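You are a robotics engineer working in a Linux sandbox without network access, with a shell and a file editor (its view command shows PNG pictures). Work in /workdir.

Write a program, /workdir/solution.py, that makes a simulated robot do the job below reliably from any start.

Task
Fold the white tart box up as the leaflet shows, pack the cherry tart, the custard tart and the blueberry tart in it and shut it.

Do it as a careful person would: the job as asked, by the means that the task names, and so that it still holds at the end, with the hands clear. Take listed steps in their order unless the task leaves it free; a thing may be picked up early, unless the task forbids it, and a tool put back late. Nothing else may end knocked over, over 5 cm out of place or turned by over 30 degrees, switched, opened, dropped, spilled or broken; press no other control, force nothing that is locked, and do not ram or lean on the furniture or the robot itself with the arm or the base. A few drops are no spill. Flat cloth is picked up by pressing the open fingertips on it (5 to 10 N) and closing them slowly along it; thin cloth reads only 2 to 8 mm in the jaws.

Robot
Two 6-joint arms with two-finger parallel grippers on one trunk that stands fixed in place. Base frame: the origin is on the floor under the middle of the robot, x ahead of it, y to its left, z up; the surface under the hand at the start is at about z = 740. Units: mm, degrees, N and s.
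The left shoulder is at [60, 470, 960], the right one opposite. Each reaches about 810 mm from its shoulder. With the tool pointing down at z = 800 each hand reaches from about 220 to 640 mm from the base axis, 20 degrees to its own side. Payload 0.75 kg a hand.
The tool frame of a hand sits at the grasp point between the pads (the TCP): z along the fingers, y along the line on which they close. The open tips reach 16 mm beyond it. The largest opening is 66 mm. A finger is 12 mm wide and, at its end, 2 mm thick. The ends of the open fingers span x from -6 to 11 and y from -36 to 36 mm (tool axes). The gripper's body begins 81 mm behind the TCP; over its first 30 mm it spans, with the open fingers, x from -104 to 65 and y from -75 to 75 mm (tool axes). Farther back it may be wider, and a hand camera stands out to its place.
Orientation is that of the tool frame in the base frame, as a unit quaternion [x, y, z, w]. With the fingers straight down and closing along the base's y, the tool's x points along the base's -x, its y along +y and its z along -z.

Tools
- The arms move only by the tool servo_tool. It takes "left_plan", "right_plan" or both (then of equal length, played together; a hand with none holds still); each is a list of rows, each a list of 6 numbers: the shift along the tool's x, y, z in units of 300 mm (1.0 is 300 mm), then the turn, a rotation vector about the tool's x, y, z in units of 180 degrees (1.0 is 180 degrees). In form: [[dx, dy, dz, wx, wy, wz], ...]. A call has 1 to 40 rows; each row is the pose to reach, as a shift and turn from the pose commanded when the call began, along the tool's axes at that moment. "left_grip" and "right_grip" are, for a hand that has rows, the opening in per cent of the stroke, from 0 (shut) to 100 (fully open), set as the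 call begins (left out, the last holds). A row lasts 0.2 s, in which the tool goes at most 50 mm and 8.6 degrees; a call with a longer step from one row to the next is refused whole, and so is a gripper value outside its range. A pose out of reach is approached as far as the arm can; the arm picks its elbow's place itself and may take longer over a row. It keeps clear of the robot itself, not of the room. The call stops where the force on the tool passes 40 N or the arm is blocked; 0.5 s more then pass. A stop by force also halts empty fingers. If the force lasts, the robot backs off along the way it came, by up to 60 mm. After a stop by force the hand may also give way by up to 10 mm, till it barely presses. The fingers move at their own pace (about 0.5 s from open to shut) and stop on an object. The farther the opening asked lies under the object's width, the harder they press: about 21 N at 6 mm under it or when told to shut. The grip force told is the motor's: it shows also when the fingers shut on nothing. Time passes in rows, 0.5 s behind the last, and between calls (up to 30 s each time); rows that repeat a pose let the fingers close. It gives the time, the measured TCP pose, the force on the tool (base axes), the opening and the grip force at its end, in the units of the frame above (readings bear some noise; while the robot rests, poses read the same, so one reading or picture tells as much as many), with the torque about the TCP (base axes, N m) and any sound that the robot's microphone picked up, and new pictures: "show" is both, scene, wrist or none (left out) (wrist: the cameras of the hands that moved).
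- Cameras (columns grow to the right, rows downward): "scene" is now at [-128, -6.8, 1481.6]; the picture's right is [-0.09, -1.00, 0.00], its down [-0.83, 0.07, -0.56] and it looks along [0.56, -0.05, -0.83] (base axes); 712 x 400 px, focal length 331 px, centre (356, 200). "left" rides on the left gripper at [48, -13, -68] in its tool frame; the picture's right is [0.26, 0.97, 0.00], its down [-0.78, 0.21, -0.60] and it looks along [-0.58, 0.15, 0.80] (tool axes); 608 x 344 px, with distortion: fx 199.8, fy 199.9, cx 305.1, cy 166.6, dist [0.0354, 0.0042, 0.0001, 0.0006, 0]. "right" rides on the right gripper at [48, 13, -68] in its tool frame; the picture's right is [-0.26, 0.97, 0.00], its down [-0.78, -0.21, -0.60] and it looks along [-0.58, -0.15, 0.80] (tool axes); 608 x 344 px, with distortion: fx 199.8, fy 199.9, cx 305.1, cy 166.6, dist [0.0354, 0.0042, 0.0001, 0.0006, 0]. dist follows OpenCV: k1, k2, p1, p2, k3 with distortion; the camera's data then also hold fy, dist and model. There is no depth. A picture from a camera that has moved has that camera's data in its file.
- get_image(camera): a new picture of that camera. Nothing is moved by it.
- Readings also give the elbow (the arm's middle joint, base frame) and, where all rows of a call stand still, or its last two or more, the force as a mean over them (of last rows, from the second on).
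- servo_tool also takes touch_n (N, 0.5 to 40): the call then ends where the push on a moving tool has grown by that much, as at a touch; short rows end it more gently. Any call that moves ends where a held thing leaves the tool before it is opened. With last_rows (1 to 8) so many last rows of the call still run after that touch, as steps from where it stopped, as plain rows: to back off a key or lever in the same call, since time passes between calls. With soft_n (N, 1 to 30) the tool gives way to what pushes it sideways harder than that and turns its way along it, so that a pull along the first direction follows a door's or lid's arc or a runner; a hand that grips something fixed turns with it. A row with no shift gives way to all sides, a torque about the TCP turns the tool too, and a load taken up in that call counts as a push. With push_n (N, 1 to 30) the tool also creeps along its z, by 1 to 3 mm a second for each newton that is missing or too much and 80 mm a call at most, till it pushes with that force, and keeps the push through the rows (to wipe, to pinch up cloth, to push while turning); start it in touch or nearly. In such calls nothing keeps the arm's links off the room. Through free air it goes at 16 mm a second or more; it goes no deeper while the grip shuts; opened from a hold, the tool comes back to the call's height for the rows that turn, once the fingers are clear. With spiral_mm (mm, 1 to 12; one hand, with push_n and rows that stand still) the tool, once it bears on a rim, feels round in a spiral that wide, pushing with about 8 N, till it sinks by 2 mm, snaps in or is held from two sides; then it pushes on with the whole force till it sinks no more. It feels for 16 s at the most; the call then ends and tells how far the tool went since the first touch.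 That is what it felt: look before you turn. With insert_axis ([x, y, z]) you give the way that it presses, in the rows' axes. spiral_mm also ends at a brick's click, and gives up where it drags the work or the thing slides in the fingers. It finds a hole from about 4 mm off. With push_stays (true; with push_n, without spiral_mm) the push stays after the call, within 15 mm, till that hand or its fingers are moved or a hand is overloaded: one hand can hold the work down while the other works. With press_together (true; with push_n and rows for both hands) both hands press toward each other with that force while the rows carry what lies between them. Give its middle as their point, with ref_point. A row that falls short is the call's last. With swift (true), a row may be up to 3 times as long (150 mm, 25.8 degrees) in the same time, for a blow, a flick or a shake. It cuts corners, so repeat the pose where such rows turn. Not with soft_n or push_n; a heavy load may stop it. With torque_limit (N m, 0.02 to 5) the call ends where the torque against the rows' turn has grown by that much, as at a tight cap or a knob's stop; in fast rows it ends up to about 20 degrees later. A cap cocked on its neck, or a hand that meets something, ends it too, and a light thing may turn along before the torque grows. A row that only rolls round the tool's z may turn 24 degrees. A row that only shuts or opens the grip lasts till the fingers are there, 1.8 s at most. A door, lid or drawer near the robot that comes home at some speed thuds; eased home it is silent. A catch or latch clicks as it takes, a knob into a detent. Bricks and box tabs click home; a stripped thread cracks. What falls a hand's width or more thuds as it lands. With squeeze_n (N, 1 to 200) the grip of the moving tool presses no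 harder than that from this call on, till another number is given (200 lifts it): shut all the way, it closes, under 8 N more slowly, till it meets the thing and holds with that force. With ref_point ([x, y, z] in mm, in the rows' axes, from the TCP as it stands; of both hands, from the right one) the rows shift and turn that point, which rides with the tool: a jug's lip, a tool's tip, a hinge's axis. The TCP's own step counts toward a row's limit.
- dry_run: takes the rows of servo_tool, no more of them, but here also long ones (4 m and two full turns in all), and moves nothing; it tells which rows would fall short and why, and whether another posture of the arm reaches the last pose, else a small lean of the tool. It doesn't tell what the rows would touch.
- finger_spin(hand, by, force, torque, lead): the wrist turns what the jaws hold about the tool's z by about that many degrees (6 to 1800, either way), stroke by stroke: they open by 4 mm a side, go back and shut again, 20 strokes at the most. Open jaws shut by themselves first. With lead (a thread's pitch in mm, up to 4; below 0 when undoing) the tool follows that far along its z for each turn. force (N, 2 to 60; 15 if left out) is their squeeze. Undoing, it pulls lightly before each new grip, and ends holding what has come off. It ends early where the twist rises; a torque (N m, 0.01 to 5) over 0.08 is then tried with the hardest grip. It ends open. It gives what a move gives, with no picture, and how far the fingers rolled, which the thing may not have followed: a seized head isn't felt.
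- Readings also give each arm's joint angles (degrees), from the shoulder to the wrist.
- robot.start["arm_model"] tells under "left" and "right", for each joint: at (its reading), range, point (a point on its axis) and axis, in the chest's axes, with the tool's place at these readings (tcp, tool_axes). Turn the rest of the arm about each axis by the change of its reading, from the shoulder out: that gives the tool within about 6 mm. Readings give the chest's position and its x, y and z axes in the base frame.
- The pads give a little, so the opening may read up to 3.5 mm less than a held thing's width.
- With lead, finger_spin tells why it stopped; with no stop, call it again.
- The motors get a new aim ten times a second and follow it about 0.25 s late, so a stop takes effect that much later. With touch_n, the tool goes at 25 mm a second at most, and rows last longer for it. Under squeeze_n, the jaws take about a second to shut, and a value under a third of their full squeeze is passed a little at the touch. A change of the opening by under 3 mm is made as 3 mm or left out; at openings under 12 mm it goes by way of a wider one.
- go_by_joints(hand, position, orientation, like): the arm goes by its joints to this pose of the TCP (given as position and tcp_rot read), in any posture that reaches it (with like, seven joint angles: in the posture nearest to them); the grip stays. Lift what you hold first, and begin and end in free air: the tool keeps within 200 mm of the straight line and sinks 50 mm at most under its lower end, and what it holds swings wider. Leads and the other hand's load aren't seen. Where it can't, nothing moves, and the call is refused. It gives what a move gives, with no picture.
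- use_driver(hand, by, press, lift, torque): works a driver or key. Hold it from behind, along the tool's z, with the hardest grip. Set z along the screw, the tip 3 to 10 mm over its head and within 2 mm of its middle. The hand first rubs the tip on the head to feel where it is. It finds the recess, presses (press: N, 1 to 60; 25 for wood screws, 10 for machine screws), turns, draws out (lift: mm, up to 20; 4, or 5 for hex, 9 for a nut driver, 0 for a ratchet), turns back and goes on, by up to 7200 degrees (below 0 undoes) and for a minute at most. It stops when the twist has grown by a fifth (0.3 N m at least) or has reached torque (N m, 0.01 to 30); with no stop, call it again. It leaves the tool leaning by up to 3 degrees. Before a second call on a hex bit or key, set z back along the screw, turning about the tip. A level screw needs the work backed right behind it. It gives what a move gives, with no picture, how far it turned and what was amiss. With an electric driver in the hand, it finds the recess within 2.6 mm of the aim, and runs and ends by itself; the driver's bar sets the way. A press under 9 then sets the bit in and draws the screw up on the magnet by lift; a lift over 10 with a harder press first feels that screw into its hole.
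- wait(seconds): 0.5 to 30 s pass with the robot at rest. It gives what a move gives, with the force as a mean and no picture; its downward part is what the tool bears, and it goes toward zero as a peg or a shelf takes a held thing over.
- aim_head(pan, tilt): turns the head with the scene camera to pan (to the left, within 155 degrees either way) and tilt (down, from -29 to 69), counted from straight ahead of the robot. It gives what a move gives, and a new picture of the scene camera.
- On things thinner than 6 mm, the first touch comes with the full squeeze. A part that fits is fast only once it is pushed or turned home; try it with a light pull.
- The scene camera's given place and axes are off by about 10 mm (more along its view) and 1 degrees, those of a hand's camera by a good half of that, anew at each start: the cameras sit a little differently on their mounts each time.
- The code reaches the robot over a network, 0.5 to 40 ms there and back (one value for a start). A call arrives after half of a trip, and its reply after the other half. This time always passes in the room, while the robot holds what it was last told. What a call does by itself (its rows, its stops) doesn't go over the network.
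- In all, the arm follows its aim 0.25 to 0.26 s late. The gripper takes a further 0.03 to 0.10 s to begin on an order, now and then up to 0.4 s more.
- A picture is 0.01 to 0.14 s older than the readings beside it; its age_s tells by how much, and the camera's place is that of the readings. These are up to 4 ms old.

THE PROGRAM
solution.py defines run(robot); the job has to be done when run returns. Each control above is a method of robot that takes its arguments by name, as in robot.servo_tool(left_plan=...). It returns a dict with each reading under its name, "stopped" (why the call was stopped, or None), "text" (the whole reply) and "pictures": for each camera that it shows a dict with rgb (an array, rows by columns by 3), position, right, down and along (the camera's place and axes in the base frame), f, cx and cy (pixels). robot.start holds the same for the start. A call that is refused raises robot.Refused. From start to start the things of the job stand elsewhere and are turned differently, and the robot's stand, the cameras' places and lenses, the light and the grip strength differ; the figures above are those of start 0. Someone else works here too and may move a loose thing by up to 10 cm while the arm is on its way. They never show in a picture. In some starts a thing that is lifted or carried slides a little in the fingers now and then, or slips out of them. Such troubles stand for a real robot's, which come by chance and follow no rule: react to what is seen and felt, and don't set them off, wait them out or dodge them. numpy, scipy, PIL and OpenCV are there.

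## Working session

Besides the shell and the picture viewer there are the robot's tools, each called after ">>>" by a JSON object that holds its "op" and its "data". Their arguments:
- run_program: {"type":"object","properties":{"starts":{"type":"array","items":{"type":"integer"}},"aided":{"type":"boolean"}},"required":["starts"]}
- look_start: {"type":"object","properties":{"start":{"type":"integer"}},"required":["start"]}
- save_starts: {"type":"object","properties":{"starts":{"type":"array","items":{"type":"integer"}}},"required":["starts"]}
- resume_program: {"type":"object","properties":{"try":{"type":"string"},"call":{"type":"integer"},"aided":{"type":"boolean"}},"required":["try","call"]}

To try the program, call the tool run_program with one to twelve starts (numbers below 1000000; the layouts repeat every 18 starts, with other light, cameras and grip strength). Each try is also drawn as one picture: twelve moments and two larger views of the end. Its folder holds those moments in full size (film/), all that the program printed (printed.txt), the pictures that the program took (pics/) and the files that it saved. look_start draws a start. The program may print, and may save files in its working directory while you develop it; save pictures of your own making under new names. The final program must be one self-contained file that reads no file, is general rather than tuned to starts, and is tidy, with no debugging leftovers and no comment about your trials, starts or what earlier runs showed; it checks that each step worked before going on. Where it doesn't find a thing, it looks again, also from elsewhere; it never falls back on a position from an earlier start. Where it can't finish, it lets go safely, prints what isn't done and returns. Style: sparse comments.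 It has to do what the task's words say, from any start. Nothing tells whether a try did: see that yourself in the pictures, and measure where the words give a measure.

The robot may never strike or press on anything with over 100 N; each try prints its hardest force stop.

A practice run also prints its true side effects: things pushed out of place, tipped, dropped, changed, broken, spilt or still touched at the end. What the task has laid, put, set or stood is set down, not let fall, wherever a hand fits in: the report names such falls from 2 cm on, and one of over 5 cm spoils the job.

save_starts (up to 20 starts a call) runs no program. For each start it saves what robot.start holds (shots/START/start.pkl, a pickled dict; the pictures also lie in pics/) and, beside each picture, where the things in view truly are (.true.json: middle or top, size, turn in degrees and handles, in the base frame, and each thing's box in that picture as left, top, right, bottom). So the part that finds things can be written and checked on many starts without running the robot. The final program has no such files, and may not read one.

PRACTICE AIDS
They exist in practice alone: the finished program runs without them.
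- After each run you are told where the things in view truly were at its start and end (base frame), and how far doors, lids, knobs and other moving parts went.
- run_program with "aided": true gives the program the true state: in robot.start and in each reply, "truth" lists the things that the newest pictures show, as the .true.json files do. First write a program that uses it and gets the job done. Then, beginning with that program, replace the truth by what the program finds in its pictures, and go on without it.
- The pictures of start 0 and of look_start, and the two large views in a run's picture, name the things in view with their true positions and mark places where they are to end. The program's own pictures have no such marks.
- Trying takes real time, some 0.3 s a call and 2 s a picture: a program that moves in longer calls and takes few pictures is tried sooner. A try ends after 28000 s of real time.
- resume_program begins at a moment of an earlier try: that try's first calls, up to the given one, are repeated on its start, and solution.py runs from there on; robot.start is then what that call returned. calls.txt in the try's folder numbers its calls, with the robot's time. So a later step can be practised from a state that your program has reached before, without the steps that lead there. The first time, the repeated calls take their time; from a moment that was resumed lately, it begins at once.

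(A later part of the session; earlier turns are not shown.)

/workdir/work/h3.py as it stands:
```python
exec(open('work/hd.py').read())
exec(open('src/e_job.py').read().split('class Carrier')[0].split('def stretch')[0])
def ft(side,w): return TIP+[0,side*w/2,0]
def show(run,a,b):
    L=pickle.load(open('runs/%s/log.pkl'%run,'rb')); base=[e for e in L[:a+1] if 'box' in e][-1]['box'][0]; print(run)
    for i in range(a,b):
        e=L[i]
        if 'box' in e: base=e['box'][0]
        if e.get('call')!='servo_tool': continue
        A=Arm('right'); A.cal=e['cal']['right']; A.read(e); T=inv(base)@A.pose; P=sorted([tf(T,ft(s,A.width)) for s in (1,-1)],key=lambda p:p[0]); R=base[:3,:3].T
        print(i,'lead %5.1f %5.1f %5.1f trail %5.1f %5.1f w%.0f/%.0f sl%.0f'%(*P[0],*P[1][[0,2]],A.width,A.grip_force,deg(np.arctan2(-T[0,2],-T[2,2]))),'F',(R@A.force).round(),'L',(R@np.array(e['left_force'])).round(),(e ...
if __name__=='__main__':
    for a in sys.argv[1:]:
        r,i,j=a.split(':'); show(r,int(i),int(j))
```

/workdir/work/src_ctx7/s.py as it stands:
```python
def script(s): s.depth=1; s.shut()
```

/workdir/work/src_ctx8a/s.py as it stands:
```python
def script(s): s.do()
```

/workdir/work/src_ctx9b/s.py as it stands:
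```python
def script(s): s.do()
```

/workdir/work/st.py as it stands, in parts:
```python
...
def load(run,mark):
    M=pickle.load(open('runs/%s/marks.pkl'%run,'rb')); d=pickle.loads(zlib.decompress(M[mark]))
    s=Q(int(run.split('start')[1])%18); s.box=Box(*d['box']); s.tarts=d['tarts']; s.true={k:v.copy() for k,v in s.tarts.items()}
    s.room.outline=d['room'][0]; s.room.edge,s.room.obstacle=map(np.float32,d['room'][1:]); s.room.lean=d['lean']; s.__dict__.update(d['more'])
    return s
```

```bash
cd /workdir && grep -E "fro=" runs/069_start27/printed.txt | cut -c1-170 | head -40; echo; grep -E "top=" runs/058_start8/printed.txt | cut -c1-170 | head -30; grep -lE "top=" runs/04*/printed.txt runs/05*/printed.txt runs/03*/printed.txt; cat work/hd.py
```

```text
    19 167,48 d(6 -6 -0.9) fro=8 top=4 inn=53 l F[-0. -1. 16.] m[0. 3. 0.] w0/22 r F[ 1. -0. -1.] m[2. 1. 1.] w0/24
    21 143,3 d(6 -6 -0.9) fro=4 top=5 inn=61 l F[-1. -1. 18.] m[0. 3. 0.] w0/23 r F[ 4. -0.  1.] m[7. 4. 0.] w0/23
    23 97,65 d(5 -5 -0.7) fro=76 top=3 inn=42 l F[-2. -1. 17.] m[-0.  3.  0.] w0/24 r F[2. 3. 0.] m[ 5.  6. -0.] w0/24
    25 97,65,22 d(5 -5 -0.8) fro=74 top=4 inn=53 l F[-2. -0. 18.] m[-0.  3.  0.] w0/23 r F[1. 2. 0.] m[0. 2. 5.] w22/0
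    27 95,66,44 d(5 -5 -0.8) fro=67 top=8 inn=70 l F[-0. -1. 16.] m[-0.  3.  0.] w0/23 r F[ 2. -0.  2.] m[-1.  2.  5.] w44/1
    29 86,66,44 d(5 -5 -0.7) fro=75 top=9 inn=73 ns=86 l F[-1. -0. 16.] m[-0.  3.  0.] w0/23 r F[1. 2. 4.] m[-3.  2.  3.] w44/0
    31 78,64,44 d(5 -5 -0.7) fro=80 top=9 inn=75 ns=86 nfe=88 ffe=88 l F[-1. -1. 16.] m[-0.  3.  0.] w0/23 r F[2. 0. 3.] m[-2.  2.  4.] w44/1
    33 71,59,44 d(5 -5 -0.7) fro=88 top=10 inn=77 ns=86 nfe=89 ffe=89 l F[-2.  0. 17.] m[-0.  3.  0.] w0/23 r F[-1.  1.  3.] m[-3.  2.  5.] w44/1
    35 66,52,44 d(5 -5 -0.7) fro=90 top=12 inn=86 ns=86 nfe=90 ffe=90 l F[-1. -1. 16.] m[0. 3. 0.] w0/23 r F[ 2. -2.  5.] m[-2.  2.  7.] w44/1
    37 63,44,44 d(5 -5 -0.7) fro=90 top=11 inn=99 ns=86 nfe=90 ffe=90 l F[-2. -0. 17.] m[-0.  3.  0.] w0/23 r F[0. 2. 3.] m[-1.  4.  8.] w44/2
    39 59,33,44 d(5 -5 -0.7) fro=90 top=11 inn=118 ns=86 nfe=90 ffe=90 l F[-2. -0. 16.] m[-0.  3.  0.] w0/24 r F[-1.  2.  2.] m[-1.  4.  6.] w44/1
    41 94,25,42 d(5 -5 -0.7) fro=88 top=9 inn=123 ns=86 nfe=89 ffe=89 l F[-1.  0. 17.] m[0. 3. 0.] w0/23 r F[-0.  1.  2.] m[-2.  2.  5.] w41/0
    45 93,15,35 d(5 -5 -0.6) fro=90 top=13 inn=130 nfe=90 ffe=90 l F[ 1.  2. 15.] m[0. 3. 0.] w0/23 r F[ 1. -0.  2.] m[-3.  3.  7.] w34/2
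    49 92,8,30 d(5 -5 -0.6) fro=90 top=24 inn=128 nfe=90 ffe=90 l F[ 2.  2. 13.] m[0. 3. 1.] w0/23 r F[-1.  1.  1.] m[-2.  2.  4.] w30/5
    51 92,2,30 d(5 -5 -0.6) fro=90 top=25 inn=128 nfe=90 ffe=90 l F[ 2.  2. 15.] m[0. 3. 1.] w0/23 r F[ 1. -2. -2.] m[-2.  3.  6.] w29/3
    53 92,3,23 d(6 -6 -1.2) fro=90 top=33 inn=126 nfe=90 ffe=90 l F[ 3.  3. 14.] m[0. 2. 1.] w0/23 r F[-2.  2. -0.] m[-3.  1.  4.] w24/6
    55 92,3,16 d(6 -6 -1.2) fro=90 top=45 inn=124 nfe=90 ffe=90 l F[ 3.  4. 14.] m[0. 2. 1.] w0/23 r F[ 1.  0. -2.] m[-3.  2.  2.] w17/7
    59 92,4,10 d(5 -6 -1.0) fro=90 top=56 inn=121 nfe=90 ffe=90 l F[-0. -0. 16.] m[0. 2. 0.] w0/23 r F[-2.  2. -1.] m[-2.  1.  1.] w11/4
    61 shut d(6 -6 -1.0) fro=90 top=58 inn=121 nfe=90 ffe=90 l F[-1. -0. 17.] m[0. 2. 1.] w0/22 r F[-1.  0. -4.] m[-1.  1.  1.] w8/30
    63 p8 d(6 -6 -1.0) fro=90 top=59 inn=120 nfe=90 ffe=90 l F[ 1.  2. 14.] m[0. 2. 0.] w0/23 r F[ 2. -2. 12.] m[-1.  1.  3.] w8/30
    65 p14 d(6 -6 -1.0) fro=90 top=60 inn=120 nfe=90 ffe=90 l F[ 1.  1. 15.] m[0. 2. 0.] w0/23 r F[-0. -1. 18.] m[-1.  1.  3.] w8/30
    67 p20 d(6 -6 -1.0) fro=90 top=60 inn=120 nfe=90 ffe=90 l F[ 2.  2. 15.] m[0. 2. 0.] w0/23 r F[ 1. -2. 24.] m[-0.  1.  3.] w8/30
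    69 p26 d(6 -6 -1.0) fro=90 top=61 inn=119 nfe=90 ffe=90 l F[ 2.  2. 14.] m[0. 2. 0.] w0/23 r F[-0.  0. 36.] m[-0.  1.  3.] w8/30

# 3 begin (395.0 -21.3 -75.1) fro=90 top=82 inn=98 bac=18 lid=-1 fla=59 ns=89 nw=93 nbe=86 fs=90 fw=90 fbe=87
runs/040_start8/printed.txt
runs/041_start8/printed.txt
runs/042_start8/printed.txt
runs/043_start8/printed.txt
runs/044_start8/printed.txt
runs/045_start8/printed.txt
runs/046_start8/printed.txt
runs/047_start8/printed.txt
runs/048_start8/printed.txt
runs/049_start8/printed.txt
runs/050_start8/printed.txt
runs/051_start8/printed.txt
runs/052_start8/printed.txt
runs/053_start8/printed.txt
runs/054_start8/printed.txt
runs/055_start8/printed.txt
runs/056_start8/printed.txt
runs/057_start8/printed.txt
runs/058_start8/printed.txt
runs/033_start8/printed.txt
runs/037_start8/printed.txt
runs/038_start8/printed.txt
runs/039_start8/printed.txt
import pickle,json,glob,sys,time
for f in ('a_base','b_box','c_see','dev'): exec(compile(open('/workdir/src/%s.py'%f).read(),f,'exec'))
def draw(view,box,crop=None,sc=3,reach=2):
    im=view.lens['rgb'][:,:,::-1].copy(); e=Edges(view,box,reach); off,w=e.nearest(); u=view.project(e.points)
    if crop is None:
        a=np.clip(u.min(0)-15,0,None).astype(int); b=(u.max(0)+15).astype(int); crop=(a[0],a[1],b[0],b[1])
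    im=cv2.resize(im[crop[1]:crop[3],crop[0]:crop[2]],None,fx=sc,fy=sc,interpolation=cv2.INTER_CUBIC)
    for p,o,ww,ol in zip(u,off,w,e.outline):
        cv2.circle(im,tuple(np.int32(((p-crop[:2]+.5)*sc-.5)*16)),16,((0,160,0) if ol else (255,0,255)) if ww>0 and abs(o)<1 else (0,0,255),-1,cv2.LINE_AA,4)
    return im
def sheet(ims,n,name='work/a.png'):
    h=max(i.shape[0] for i in ims); w=max(i.shape[1] for i in ims)
    ims=[cv2.copyMakeBorder(i,0,h-i.shape[0],0,w-i.shape[1],0) for i in ims]; ims+=[ims[0]*0]*(-len(ims)%n)
    cv2.imwrite(name,np.vstack([np.hstack(ims[j:j+n]) for j in range(0,len(ims),n)]))
def shot(k):
    st=pickle.load(open(f'shots/{k}/start.pkl','rb'))
    th=[t for f in glob.glob(f'shots/{k}/pics/*.true.json') for t in json.load(open(f))['things']]
    b=Box(np.eye(4)); T=true_box(th,b); return st,b,T
```

```bash
cd /workdir && OMP_NUM_THREADS=1 python3 work/h3.py 070_start44:396:420 070_start42:385:397 070_start42:425:448 070_start53:476:486 2>&1 | cut -c1-150
```

```text
070_start44
396 lead 106.6   5.1  49.3 trail 106.6  49.3 w0/25 sl45 F [ 2.  3. -2.] L [-2. -2. 16.]  
397 lead  99.9   2.9  61.1 trail 108.1  53.0 w12/0 sl45 F [ 1.  1. -4.] L [-4. -2. 16.]  
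398 lead  88.7   4.1  68.1 trail 108.2  48.9 w27/0 sl45 F [ 3.  1. -0.] L [-3. -1. 15.]  
399 lead  84.6   5.4  68.7 trail 104.1  49.4 w27/0 sl45 F [ 4. -1.  1.] L [-2. -3. 16.]  
400 lead  79.7   6.7  66.8 trail  99.2  47.5 w27/0 sl45 F [ 7. -3.  3.] L [-5. -2. 17.]  
401 lead  72.9   8.2  61.3 trail  92.5  41.6 w28/0 sl45 F [5. 0. 5.] L [-5. -3. 17.]  
402 lead  77.4   6.0  65.9 trail  96.8  46.0 w28/1 sl46 F [1. 2. 4.] L [-2. -1. 16.]  
403 lead  74.6   6.0  61.6 trail  94.4  41.1 w28/3 sl46 F [-1.  2.  7.] L [-2. -2. 14.]  
404 lead  67.2   8.1  58.3 trail 102.8  43.7 w38/0 sl22 F [ 5. -4.  8.] L [-2. -2. 15.]  
405 lead  50.0   7.8  38.2 trail  92.5  37.7 w42/0 sl1 F [-1.  1.  3.] L [-5. -2. 16.]  
406 lead  56.9   4.8  23.6 trail  90.9  23.5 w34/1 sl0 F [1. 1. 1.] L [-5. -2. 16.]  
407 lead  61.5   5.6  15.2 trail  90.0  15.0 w28/2 sl0 F [1. 1. 1.] L [-3. -3. 16.]  
408 lead  61.7   3.4   7.4 trail  90.6   7.3 w29/2 sl0 F [ 0. -0. -3.] L [-2. -2. 15.]  
409 lead  62.2   2.4   6.6 trail  95.1   6.7 w33/0 sl-0 F [-2.  1.  0.] L [-2. -1. 16.]  
410 lead  73.1   2.8   5.9 trail  90.1   5.9 w17/4 sl0 F [-1.  2. -0.] L [-2. -1. 13.]  
411 lead  78.9   2.7   5.8 trail  90.0   5.7 w11/4 sl0 F [-1.  1. -0.] L [-2. -2. 14.]  
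412 lead  81.8   1.5   5.8 trail  89.9   5.8 w8/26 sl-0 F [-0.  0. -0.] L [-1. -1. 15.]  
413 lead  81.7   2.1   5.4 trail  89.8   5.5 w8/26 sl-0 F [ 4. -4. 14.] L [-1. -1. 14.]  
414 lead  81.6   2.1   5.4 trail  89.7   5.4 w8/26 sl-0 F [ 0.  1. 19.] L [-1. -0. 13.]  
415 lead  81.6   2.0   5.2 trail  89.7   5.3 w8/27 sl-0 F [-1.  2. 23.] L [-1. -0. 13.]  
416 lead  81.6   2.0   5.2 trail  89.7   5.2 w8/26 sl0 F [-1.  3. 29.] L [-1. -0. 12.]  
417 lead  82.2   0.6   5.4 trail  90.3   5.4 w8/26 sl-0 F [ 0. -0.  1.] L [-0. -0. 13.]  
418 lead  72.4  -0.2   8.2 trail  92.8   8.3 w20/0 sl-0 F [-2.  0.  0.] L [-0.  0. 13.]  
419 lead  74.9   2.4  92.2 trail  94.5  92.2 w20/0 sl-0 F [-2.  2.  1.] L [-1. -1. 14.]  
070_start42
385 lead 212.1  -5.8 101.3 trail 212.1 101.3 w0/26 sl45 F [-1. -0. -1.] L [-3. -1. 17.]  
388 lead 213.3  -0.1   3.7 trail 213.3   3.7 w0/26 sl45 F [ 1.  2. -1.] L [-3. -2. 17.]  
389 lead 212.8  -0.4   3.6 trail 212.8   3.6 w0/25 sl45 F [-0. -0. -0.] L [-2. -1. 16.]  
390 lead 213.9  -0.4   3.0 trail 213.9   3.0 w0/26 sl45 F [ 1.  0. -0.] L [-3. -2. 17.]  
391 lead 213.3  -0.7   4.0 trail 213.3   4.0 w0/26 sl45 F [ 1.  0. -0.] L [-3. -2. 17.]  
392 lead 195.2   2.6   3.0 trail 195.2   3.0 w0/26 sl45 F [ 2.  1. -0.] L [-4. -1. 17.]  
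393 lead 172.9   2.1  48.0 trail 172.9  48.0 w0/25 sl45 F [ 2.  0. -1.] L [-4. -2. 16.]  
394 lead 150.6   3.8   3.0 trail 150.6   3.0 w0/26 sl45 F [ 3. -1. -1.] L [-5. -2. 17.]  
395 lead 106.6   2.5  50.8 trail 106.6  50.8 w0/25 sl45 F [ 2. -1. -2.] L [-3. -2. 17.]  
396 lead 102.4   3.0  61.9 trail 110.8  53.6 w12/0 sl45 F [ 2. -1.  1.] L [-0.  0.  0.] stopped in row 4 (le 
070_start42
425 lead  77.7   9.4  64.1 trail  97.2  44.7 w28/0 sl45 F [ 7. -4.  5.] L [-5. -3. 18.]  
426 lead  71.2  11.2  59.4 trail  91.0  39.4 w28/0 sl45 F [ 4. -0.  4.] L [-4. -1. 16.]  
427 lead  75.4   8.0  63.7 trail  95.1  43.3 w28/1 sl46 F [0. 2. 5.] L [-3. -0. 15.]  
428 lead  72.2   8.0  58.1 trail  92.1  37.6 w29/3 sl46 F [-1.  0.  6.] L [-3. -1. 16.]  
429 lead  62.0  10.3  52.6 trail  96.8  38.5 w38/0 sl22 F [2. 1. 5.] L [-2. -2. 15.]  
430 lead  49.5   5.8  29.8 trail  91.3  29.6 w42/0 sl0 F [0. 0. 2.] L [-3. -1. 15.]  
431 lead  57.4   6.1  15.8 trail  91.6  15.9 w34/1 sl-0 F [-2.  2.  2.] L [-2. -0. 16.]  
432 lead  62.4   7.1  11.1 trail  91.2  11.2 w29/2 sl-0 F [ 1. -1.  4.] L [-3.  0. 15.]  
433 lead  62.4   6.4   3.9 trail  91.2   4.0 w29/2 sl-0 F [ 1. -2. -1.] L [-3. -0. 14.]  
434 lead  67.9   6.6   3.9 trail  90.9   3.9 w23/1 sl-0 F [-0.  2.  0.] L [-2. -1.  5.] stopped in row 4 (ri 
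435 lead  67.8   6.5   3.9 trail  90.8   3.9 w23/1 sl-0 F [-1.  1. -1.] L [ 4.  1. 15.]  
436 lead  68.4   4.5   3.9 trail  91.3   4.1 w23/0 sl-0 F [-1.  0. -2.] L [ 1.  1. 16.]  
437 lead  73.7   4.5   4.2 trail  90.4   4.2 w17/8 sl-0 F [-3.  4. -0.] L [-0.  1. 18.]  
438 lead  79.3   5.1   4.2 trail  91.5   4.2 w12/0 sl-0 F [-1.  1. -0.] L [-0.  0.  3.] stopped in row 2 (ri 
439 lead  80.0   5.1   4.2 trail  90.4   4.2 w10/1 sl-0 F [-2.  1. -0.] L [ 5.  2. 13.]  
440 lead  80.4   2.7   4.5 trail  90.7   4.6 w10/1 sl-0 F [-3.  1.  0.] L [ 3.  2. 15.]  
441 lead  81.3   2.3   5.4 trail  89.4   5.5 w8/33 sl-1 F [ 0. -0. -2.] L [ 1.  1. 19.]  
442 lead  80.9   3.5   3.9 trail  89.0   4.0 w8/33 sl-0 F [ 3. -3.  8.] L [ 1.  2. 16.]  
443 lead  80.9   3.5   3.9 trail  89.0   3.9 w8/33 sl-0 F [-1.  1. 14.] L [ 1.  1. 17.]  
444 lead  81.0   3.6   3.8 trail  89.1   3.9 w8/33 sl-0 F [-2.  1. 19.] L [ 3.  2. 17.]  
445 lead  80.8   3.6   3.6 trail  89.1   3.7 w8/33 sl-0 F [-2.  2. 26.] L [ 4.  3. 17.]  
446 lead  81.4   1.9   5.3 trail  89.5   5.4 w8/33 sl-1 F [ 1. -0. -6.] L [-2.  1. 20.]  click, click
447 lead  73.8   3.3   8.6 trail  94.0   8.7 w20/0 sl-1 F [ 1.  0. -0.] L [ 0.  1. 18.]  
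070_start53
477 lead 216.8  -0.6   3.0 trail 216.8   3.0 w0/18 sl45 F [ 1.  1. -1.] L [-3. -2. 18.]  
478 lead 215.4  -0.4   3.9 trail 215.4   3.9 w0/18 sl45 F [ 1. -1. -1.] L [-4. -1. 19.]  
479 lead 215.8  -1.2   3.6 trail 215.8   3.6 w0/18 sl45 F [-0. -0. -0.] L [-3. -1. 19.]  
480 lead 193.4  -1.1   2.1 trail 193.4   2.1 w0/18 sl45 F [ 1. -1. -1.] L [-4. -2. 19.]  
481 lead 171.3  -0.7  45.6 trail 171.3  45.6 w0/18 sl45 F [ 3. -1. -2.] L [-4. -2. 19.]  
482 lead 163.4   7.2   1.6 trail 163.4   1.6 w0/18 sl45 F [ 8. -1.  4.] L [-5. -1. 20.]  
483 lead 107.3   1.5  49.0 trail 107.3  49.0 w0/18 sl45 F [ 2. -1. -0.] L [-4. -1. 18.]  
484 lead 101.9   0.0  56.6 trail 110.2  48.4 w12/0 sl45 F [ 1.  0. -3.] L [-1. -2. 17.]  
485 lead  91.7   5.1  70.0 trail 111.1  50.7 w27/0 sl45 F [1. 1. 2.] L [-1. -1.  2.] stopped in row 3 (le 
```

```bash
cd /workdir && tail -8 runs/069_start27/printed.txt | cut -c1-200; python3 - <<'P'
import pickle
for r,i in (('070_start42',396),('070_start53',485),('070_start44',545)):
    L=pickle.load(open('runs/%s/log.pkl'%r,'rb'))
    print(r,i,[ (k,L[i-1][k]) for k in ('left_position','left_force','left_joint angles','clock')]); print(L[i]['text'][:900]); print()
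P
grep -n -E "^(395|396|397)\b" runs/070_start42/calls.txt | cut -c1-400
```

```text
  NOTE 56 stopped in row 5 (right hand): the held thing left the tool
    59 92,4,10 d(5 -6 -1.0) fro=90 top=56 inn=121 nfe=90 ffe=90 l F[-0. -0. 16.] m[0. 2. 0.] w0/23 r F[-2.  2. -1.] m[-2.  1.  1.] w11/4
    61 shut d(6 -6 -1.0) fro=90 top=58 inn=121 nfe=90 ffe=90 l F[-1. -0. 17.] m[0. 2. 1.] w0/22 r F[-1.  0. -4.] m[-1.  1.  1.] w8/30
    63 p8 d(6 -6 -1.0) fro=90 top=59 inn=120 nfe=90 ffe=90 l F[ 1.  2. 14.] m[0. 2. 0.] w0/23 r F[ 2. -2. 12.] m[-1.  1.  3.] w8/30
    65 p14 d(6 -6 -1.0) fro=90 top=60 inn=120 nfe=90 ffe=90 l F[ 1.  1. 15.] m[0. 2. 0.] w0/23 r F[-0. -1. 18.] m[-1.  1.  3.] w8/30
    67 p20 d(6 -6 -1.0) fro=90 top=60 inn=120 nfe=90 ffe=90 l F[ 2.  2. 15.] m[0. 2. 0.] w0/23 r F[ 1. -2. 24.] m[-0.  1.  3.] w8/30
    69 p26 d(6 -6 -1.0) fro=90 top=61 inn=119 nfe=90 ffe=90 l F[ 2.  2. 14.] m[0. 2. 0.] w0/23 r F[-0.  0. 36.] m[-0.  1.  3.] w8/30
calls 69 real 110
070_start42 396 [('left_position', [392.8, 28.5, 758.8]), ('left_force', [-2.5, 3.1, 17.1]), ('left_joint angles', [47.6, 42.9, 0.0, 91.2, 39.6, 24.2, 109.1]), ('clock', 696.2)]
clock: 697.4
left_position: [393.3, 28.3, 759.6]
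left_tcp_rot: [0.71, -0.652, 0.214, 0.155]
left_force: [0.4, 0.1, 0.4]
left_wrist_torque: [0.0, -0.07, -0.01]
left_gripper_width: 0.0
left_finger_force: 0.1
left_joint angles: [47.5, 42.8, 0.0, 91.2, 39.7, 24.2, 108.8]
left_elbow: [227.0, 287.1, 1139.9]
right_position: [438.0, -151.3, 824.9]
right_tcp_rot: [-0.026, 0.908, 0.417, -0.018]
right_force: [-0.3, -1.9, 1.1]
right_wrist_torque: [0.0, 0.04, 0.1]
right_gripper_width: 11.9
right_finger_force: 0.0
right_joint angles: [23.3, 34.4, 0.0, 102.5, 69.8, 49.8, -31.5]
right_elbow: [260.9, -383.1, 1173.9]
right joints allow a turn about the tool's z of: [200.0, -140.0]
chest position: [0.1, 0.0, 960.1]
chest axes: [[1.0, 0.0, 0.0], [0.0, 1.0, 0.0], [0.0, 0.0, 1.0]]
head pan, tilt: [0.1, 56.0]
stops so far: 1, the hardest at 40 N
stopped in row 4 (left hand): the force on the tool passed its li

070_start53 485 [('left_position', [387.7, 30.9, 759.3]), ('left_force', [-1.9, 0.9, 16.8]), ('left_joint angles', [48.1, 41.9, 0.0, 93.2, 40.3, 22.4, 122.3]), ('clock', 853.9)]
clock: 854.9
left_position: [388.2, 31.4, 759.7]
left_tcp_rot: [0.784, -0.562, 0.199, 0.175]
left_force: [-0.8, 0.9, 2.1]
left_wrist_torque: [-0.03, -0.08, 0.03]
left_gripper_width: 0.0
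left_finger_force: 0.0
left_joint angles: [48.0, 41.8, 0.0, 93.2, 40.2, 22.5, 122.3]
left_elbow: [222.9, 288.0, 1144.1]
right_position: [424.2, -134.7, 803.6]
right_tcp_rot: [-0.166, 0.918, 0.36, -0.025]
right_force: [0.8, -0.9, 2.1]
right_wrist_torque: [0.02, -0.04, -0.04]
right_gripper_width: 27.4
right_finger_force: 0.1
right_joint angles: [27.3, 38.0, 0.0, 96.1, 57.0, 51.5, -32.7]
right_elbow: [266.0, -363.9, 1160.0]
right joints allow a turn about the tool's z of: [200.0, -140.0]
chest position: [-0.0, -0.0, 960.0]
chest axes: [[1.0, 0.0, 0.0], [0.0, 1.0, 0.0], [0.0, 0.0, 1.0]]
head pan, tilt: [0.1, 56.1]
stops so far: 1, the hardest at 40 N
stopped in row 3 (left hand): the force on the tool passed 

070_start44 545 [('left_position', [399.4, 44.2, 761.1]), ('left_force', [-2.2, 2.1, 13.6]), ('left_joint angles', [44.7, 41.9, 0.0, 93.4, 47.9, 25.7, 106.6]), ('clock', 929.0)]
clock: 929.7
left_position: [399.2, 43.5, 761.9]
left_tcp_rot: [0.746, -0.605, 0.204, 0.188]
left_force: [0.6, -0.4, -0.3]
left_wrist_torque: [0.05, 0.04, -0.01]
left_gripper_width: 10.0
left_finger_force: 0.1
left_joint angles: [44.8, 41.8, 0.0, 93.4, 47.7, 25.7, 106.4]
left_elbow: [234.1, 298.1, 1144.0]
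right_position: [410.3, -127.1, 797.6]
right_tcp_rot: [-0.073, 0.929, 0.363, -0.018]
right_force: [0.3, 0.6, 0.3]
right_wrist_torque: [-0.02, 0.06, 0.08]
right_gripper_width: 11.8
right_finger_force: 0.1
right_joint angles: [29.6, 35.7, 0.0, 102.6, 64.6, 44.0, -29.3]
right_elbow: [253.9, -359.9, 1168.8]
right joints allow a turn about the tool's z of: [200.0, -140.0]
chest position: [-0.1, -0.0, 959.9]
chest axes: [[1.0, 0.0, 0.0], [0.0, 1.0, 0.0], [0.0, 0.0, 1.0]]
head pan, tilt: [0.1, 56.0]
stops so far: 3, the hardest at 53 N
stopped in row 2 (left hand): the force on the tool passed

395:395 696.2 s servo_tool
396:396 697.4 s servo_tool
397:397 698.1 s servo_tool
```

```bash
cd /workdir && OMP_NUM_THREADS=1 python3 work/h3.py 070_start36:446:453 070_start38:406:414 070_start40:451:457 070_start41:465:472 070_start43:478:486 070_start50:478:486 070_start53:532:539 070_start47:476:484 070_start48:405:413 070_start46:479:487 2>&1 | cut -c1-120
```

```text
070_start36
446 lead  82.8   3.6   6.0 trail  92.4   6.0 w10/2 sl0 F [ 0.  0. -1.] L [ 4.  3. 19.]  
447 lead  83.3   3.2   7.6 trail  91.6   7.6 w8/33 sl-0 F [ 1. -0. -3.] L [ 3.  1. 19.]  
448 lead  82.9   4.5   5.7 trail  91.2   5.7 w8/33 sl0 F [ 5. -4. 10.] L [ 4.  3. 18.]  
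449 lead  82.7   4.4   5.5 trail  91.0   5.5 w8/33 sl0 F [-1.  2. 19.] L [ 4.  3. 18.]  
450 lead  82.6   4.5   5.2 trail  90.9   5.1 w8/33 sl0 F [-1.  3. 27.] L [ 5.  3. 17.]  
451 lead  82.5   4.6   5.0 trail  90.8   4.9 w8/33 sl0 F [-1.  3. 33.] L [ 6.  3. 17.]  click, click
452 lead  83.3   1.5   5.8 trail  91.6   5.8 w8/33 sl-0 F [ 0. -0. -4.] L [ 1.  2. 21.]  
070_start38
406 lead  70.2   8.6  16.4 trail  90.5  15.9 w20/15 sl1 F [-0.  1. -0.] L [ 3.  2. 12.]  
407 lead  72.3   8.2  16.7 trail  90.1  16.2 w18/19 sl1 F [-2.  3.  1.] L [ 4.  2. 10.]  
408 lead  81.0   7.9  17.0 trail  89.4  16.9 w8/25 sl1 F [ 2. -1.  1.] L [ 2.  1. 11.]  
409 lead  80.7   8.4  16.8 trail  89.1  16.7 w8/25 sl1 F [ 5. -5. 18.] L [ 2.  2. 10.]  
410 lead  80.8   8.2  16.3 trail  89.2  16.2 w8/24 sl1 F [ 1.  0. 22.] L [ 2.  2. 10.]  
411 lead  80.8   8.3  15.8 trail  89.2  15.7 w8/24 sl1 F [ 0.  0. 26.] L [ 3.  2. 11.]  
412 lead  81.0   8.3  15.6 trail  89.4  15.5 w8/25 sl1 F [ 1. -0. 30.] L [ 3.  3. 10.]  click, click
413 lead  81.1   7.3  15.6 trail  89.5  15.5 w8/25 sl1 F [-1.  1. -4.] L [ 0. -1. 13.]  
070_start40
451 lead  81.0   4.9   5.8 trail  90.9   5.8 w10/2 sl0 F [-2.  3. -4.] L [ 1.  1. 16.]  
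452 lead  82.2   4.9   6.7 trail  90.5   6.7 w8/26 sl0 F [-1.  2.  0.] L [ 1.  0. 16.]  
453 lead  82.4   5.3   5.8 trail  90.7   5.7 w8/26 sl0 F [1. 0. 3.] L [ 2.  1. 14.]  
454 lead  82.5   5.3   5.8 trail  90.8   5.7 w8/26 sl0 F [-3.  5. 14.] L [ 1.  0. 14.]  
455 lead  82.6   5.2   5.7 trail  90.9   5.6 w8/27 sl0 F [-2.  4. 19.] L [ 2. -1. 15.]  click, click
456 lead  82.7   4.0   7.8 trail  91.0   7.8 w8/26 sl0 F [ 1. -1. -1.] L [-1.  0. 17.]  
070_start41
465 lead  80.0   3.5   6.1 trail  89.5   6.1 w10/1 sl0 F [ 1. -1. -0.] L [ 3.  1. 13.]  
466 lead  80.9   2.8   7.0 trail  89.1   7.0 w8/34 sl0 F [-1.  1. -0.] L [ 1.  1. 13.]  
467 lead  80.2   4.2   6.2 trail  88.4   6.2 w8/33 sl0 F [ 3. -5. 11.] L [ 2.  2. 11.]  
468 lead  80.4   4.2   6.3 trail  88.6   6.3 w8/33 sl0 F [ 1. -1. 20.] L [ 3.  2. 12.]  
469 lead  80.5   4.2   6.4 trail  88.7   6.3 w8/33 sl0 F [ 1. -1. 24.] L [ 3.  2. 11.]  
470 lead  80.6   4.3   6.2 trail  88.8   6.2 w8/33 sl0 F [ 1. -0. 34.] L [ 4.  3. 11.]  click, click
471 lead  80.8   2.3   6.0 trail  89.0   6.0 w8/33 sl0 F [-1.  2.  0.] L [ 0.  1. 12.]  
070_start43
478 lead  60.8   1.8   9.9 trail  91.6   9.5 w31/2 sl1 F [0. 1. 2.] L [-1. -2. 21.]  
479 lead  66.0   2.0   9.6 trail  91.4   9.3 w25/8 sl1 F [-2.  3. -0.] L [-3. -1. 21.]  
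480 lead  70.7   2.1   9.8 trail  91.0   9.5 w20/13 sl1 F [-1. -1. -1.] L [-1.  0. 21.]  
481 lead  78.5   2.0  10.0 trail  91.1   9.8 w13/8 sl1 F [-1.  1. -5.] L [-2. -1. 21.]  
482 lead  82.4   1.9  10.3 trail  90.9  10.2 w8/15 sl0 F [-1.  1. -4.] L [-2. -0. 20.]  
483 lead  82.3   2.1   9.0 trail  90.9   8.9 w9/16 sl1 F [ 3. -2. 14.] L [ 1.  1. 17.]  
484 lead  82.4   2.1   8.6 trail  91.0   8.5 w9/15 sl1 F [-0.  1. 17.] L [-0.  0. 18.]  click, click
485 lead  82.5   1.5   8.7 trail  91.1   8.6 w9/15 sl0 F [-1.  2. -6.] L [-0. -1. 22.]  
070_start50
478 lead  80.4   0.3   3.5 trail  90.0   3.5 w10/1 sl-0 F [-2.  0. -1.] L [ 1.  1. 14.]  
479 lead  81.3   0.2   3.5 trail  89.4   3.5 w8/33 sl-0 F [-2.  2.  0.] L [ 3.  2. 15.]  
480 lead  81.1   0.4   3.5 trail  89.2   3.5 w8/33 sl-0 F [ 2. -3. 11.] L [ 3.  3. 15.]  
481 lead  81.1   0.3   3.5 trail  89.2   3.5 w8/33 sl-0 F [ 0. -1. 17.] L [ 4.  3. 15.]  
482 lead  81.1   0.4   3.3 trail  89.2   3.3 w8/33 sl-0 F [ 0. -0. 26.] L [ 4.  2. 15.]  
483 lead  81.1   0.3   3.0 trail  89.2   3.0 w8/33 sl-0 F [-1.  1. 29.] L [ 4.  3. 14.]  
484 lead  81.3  -0.1   3.4 trail  89.4   3.5 w8/33 sl-0 F [ 0. -0.  0.] L [ 0.  0. 17.]  click, click
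485 lead  75.7   1.5   5.4 trail  95.8   5.5 w20/0 sl-0 F [-1.  0. -0.] L [ 3.  3. 15.]  
070_start53
532 lead  80.2   3.6  12.0 trail  88.6  11.9 w8/23 sl1 F [ 1. -1. -3.] L [ 1.  1. 14.]  
533 lead  80.2   3.2  12.0 trail  88.6  12.0 w8/23 sl0 F [-0.  0. -1.] L [ 0.  1. 14.]  
534 lead  80.0   3.8  11.7 trail  88.4  11.7 w8/23 sl1 F [ 3. -5. 10.] L [ 2.  1. 13.]  
535 lead  80.0   3.8  11.6 trail  88.4  11.6 w8/23 sl1 F [ 2. -2. 19.] L [ 1.  0. 13.]  
536 lead  79.9   3.8  11.5 trail  88.3  11.4 w8/23 sl1 F [ 1. -0. 23.] L [ 2.  0. 14.]  
537 lead  79.8   4.1  10.7 trail  88.2  10.6 w8/23 sl1 F [ 1.  0. 27.] L [ 0.  1. 14.]  click, click
538 lead  79.9   2.8  11.6 trail  88.3  11.5 w8/23 sl0 F [-1.  1. -5.] L [-0. -0. 16.]  
070_start47
476 lead  81.3   2.9   3.7 trail  91.7   3.8 w10/7 sl-0 F [-2.  1.  0.] L [-3. -1. 16.]  
477 lead  83.6   2.3   4.1 trail  92.0   4.2 w8/17 sl-0 F [-2.  3. -2.] L [-2. -1. 16.]  
478 lead  83.5   2.8   3.8 trail  91.9   3.9 w8/16 sl-0 F [ 2. -3. 10.] L [-1. -1. 15.]  
479 lead  83.5   2.8   3.7 trail  91.9   3.8 w8/17 sl-0 F [-1.  2. 18.] L [-1. -0. 15.]  
480 lead  83.6   2.9   3.7 trail  92.0   3.7 w8/17 sl-0 F [-1.  1. 25.] L [-0. -0. 16.]  
481 lead  83.6   2.9   3.6 trail  92.0   3.6 w8/17 sl-0 F [-0.  1. 31.] L [-1. -0. 15.]  
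482 lead  84.3   1.0   3.6 trail  92.7   3.7 w8/17 sl-0 F [-1.  2. -3.] L [ 0. -1. 17.]  
483 lead  76.7   3.0   5.3 trail  97.1   5.4 w20/0 sl-0 F [-2.  2. -1.] L [-0. -1. 16.]  
070_start48
405 lead  80.3   1.4   3.9 trail  90.8   3.9 w10/4 sl-0 F [ 0. -0.  1.] L [ 1.  1. 16.]  
406 lead  82.5   0.9   4.8 trail  90.9   4.8 w8/24 sl-0 F [-0.  0. -0.] L [ 0.  2. 16.]  
407 lead  82.3   1.4   3.9 trail  90.7   3.9 w8/24 sl-0 F [ 4. -5. 10.] L [ 2.  2. 13.]  
408 lead  82.4   1.5   3.8 trail  90.8   3.8 w8/24 sl-0 F [ 2. -2. 19.] L [ 2.  2. 14.]  
409 lead  82.6   1.6   3.4 trail  91.0   3.4 w8/24 sl-0 F [ 1.  0. 26.] L [ 3.  3. 13.]  
410 lead  82.7   1.6   3.5 trail  91.1   3.5 w8/25 sl-0 F [ 1. -1. 34.] L [ 3.  3. 13.]  
411 lead  82.8  -1.0   3.1 trail  91.2   3.2 w8/24 sl-0 F [-0.  0.  2.] L [ 3.  2. 14.]  
412 lead  73.6   2.6   7.2 trail  93.7   7.2 w20/0 sl0 F [-1.  2. -0.] L [ 2.  2. 16.]  
070_start46
479 lead  81.6   0.4   6.0 trail  90.0   6.0 w8/21 sl0 F [-2.  3. -4.] L [-3. -1. 20.]  
480 lead  81.6  -0.3   7.2 trail  90.0   7.2 w8/21 sl0 F [-2.  2. -3.] L [-2. -2. 21.]  
481 lead  81.7  -0.0   5.6 trail  90.1   5.6 w8/21 sl0 F [ 3. -5. 10.] L [-1. -1. 20.]  
482 lead  81.7   0.0   5.4 trail  90.1   5.4 w8/22 sl0 F [ 1. -0. 17.] L [-3. -2. 20.]  
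483 lead  81.6   0.0   5.0 trail  90.0   5.0 w8/22 sl0 F [-0.  1. 22.] L [-4. -2. 22.]  
484 lead  81.7  -0.1   3.3 trail  90.1   3.3 w8/22 sl0 F [-2.  3. 25.] L [-4. -1. 22.]  
485 lead  82.4  -1.3   3.8 trail  90.8   3.7 w8/21 sl0 F [-1.  1. -5.] L [-3. -1. 22.]  
486 lead  73.2  -1.4   6.9 trail  91.4   6.7 w18/2 sl0 F [-2. -0. -1.] L [-2. -1. 22.]  
```

```bash
cd /workdir && python3 - <<'P'
import pickle
for r,a,b in (('070_start44',536,547),('070_start42',393,398),('070_start53',482,487)):
    L=pickle.load(open('runs/%s/log.pkl'%r,'rb'))
    for i in range(a,b):
        e=L[i]
        if 'left_force' in e: print(r,i,e['call'],e['clock'],e['left_position'],e['left_force'],e['left_gripper_width'],e['left_finger_force'],'|',e['right_gripper_width'],e['right_force'],(e['stopped'] or '')[:330])
P
```

```text
070_start44 536 servo_tool 912.4 [398.2, 45.9, 764.9] [-0.5, 0.3, 0.1] 0.0 24.9 | 65.9 [0.7, 0.0, -0.1] 
070_start44 537 servo_tool 913.7 [398.7, 44.7, 761.3] [-2.2, 3.8, 14.0] 0.0 24.9 | 65.9 [0.6, 0.5, -0.3] 
070_start44 538 servo_tool 914.9 [398.8, 44.6, 761.3] [-3.2, 5.0, 14.6] 0.0 24.6 | 65.9 [0.0, -0.1, -0.2] 
070_start44 539 servo_tool 917.4 [398.9, 44.5, 761.3] [-2.7, 3.8, 13.9] 0.0 25.1 | 0.0 [-0.9, -0.3, -0.5] 
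070_start44 542 servo_tool 922.3 [399.0, 44.2, 761.3] [-2.8, 3.0, 13.4] 0.0 24.6 | 0.0 [0.5, 1.1, -0.3] 
070_start44 543 servo_tool 925.4 [399.3, 44.3, 761.1] [-3.3, 3.6, 13.7] 0.0 24.8 | 0.0 [1.1, -0.6, -0.9] 
070_start44 544 servo_tool 929.0 [399.4, 44.2, 761.1] [-2.2, 2.1, 13.6] 0.0 24.9 | 0.0 [-0.7, -1.4, -0.5] 
070_start44 545 servo_tool 929.7 [399.2, 43.5, 761.9] [0.6, -0.4, -0.3] 10.0 0.1 | 11.8 [0.3, 0.6, 0.3] stopped in row 2 (left hand): the force on the tool passed its limit at 40 N (the readings are from after the stop); the commanded pose is now the measured one
070_start44 546 servo_tool 930.7 [399.1, 44.1, 760.9] [2.1, -3.8, 17.5] 0.0 0.0 | 11.8 [0.0, -0.2, -0.5] 
070_start42 393 servo_tool 689.4 [392.6, 28.6, 758.8] [-2.4, 3.2, 16.3] 0.0 25.8 | 0.0 [0.6, -1.5, -1.0] 
070_start42 394 servo_tool 692.7 [392.7, 28.6, 758.8] [-2.8, 4.4, 17.2] 0.0 25.8 | 0.0 [-0.9, -2.9, -0.9] 
070_start42 395 servo_tool 696.2 [392.8, 28.5, 758.8] [-2.5, 3.1, 17.1] 0.0 25.7 | 0.0 [-0.8, -2.0, -2.0] 
070_start42 396 servo_tool 697.4 [393.3, 28.3, 759.6] [0.4, 0.1, 0.4] 0.0 0.1 | 11.9 [-0.3, -1.9, 1.1] stopped in row 4 (left hand): the force on the tool passed its limit at 40 N (the readings are from after the stop); the commanded pose is now the measured one
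070_start42 397 servo_tool 698.1 [392.7, 28.6, 758.7] [2.2, -1.8, 14.1] 0.2 0.4 | 11.9 [-0.7, -0.1, 1.3] 
070_start53 482 servo_tool 848.9 [387.8, 31.1, 759.2] [-2.3, 4.8, 20.0] 0.0 15.7 | 0.0 [1.1, -7.7, 3.9] 
070_start53 483 servo_tool 852.5 [387.8, 31.0, 759.2] [-2.2, 3.1, 18.3] 0.0 16.1 | 0.0 [-0.3, -2.6, -0.1] 
070_start53 484 servo_tool 853.9 [387.7, 30.9, 759.3] [-1.9, 0.9, 16.8] 0.0 15.8 | 11.6 [0.5, -1.2, -2.6] 
070_start53 485 servo_tool 854.9 [388.2, 31.4, 759.7] [-0.8, 0.9, 2.1] 0.0 0.0 | 27.4 [0.8, -0.9, 2.1] stopped in row 3 (left hand): the force on the tool passed its limit at 40 N (the readings are from after the stop); the commanded pose is now the measured one
070_start53 486 servo_tool 855.7 [388.2, 31.4, 759.3] [-0.8, 1.3, 14.4] 0.0 0.1 | 27.4 [-1.2, 0.0, 1.5] 
```

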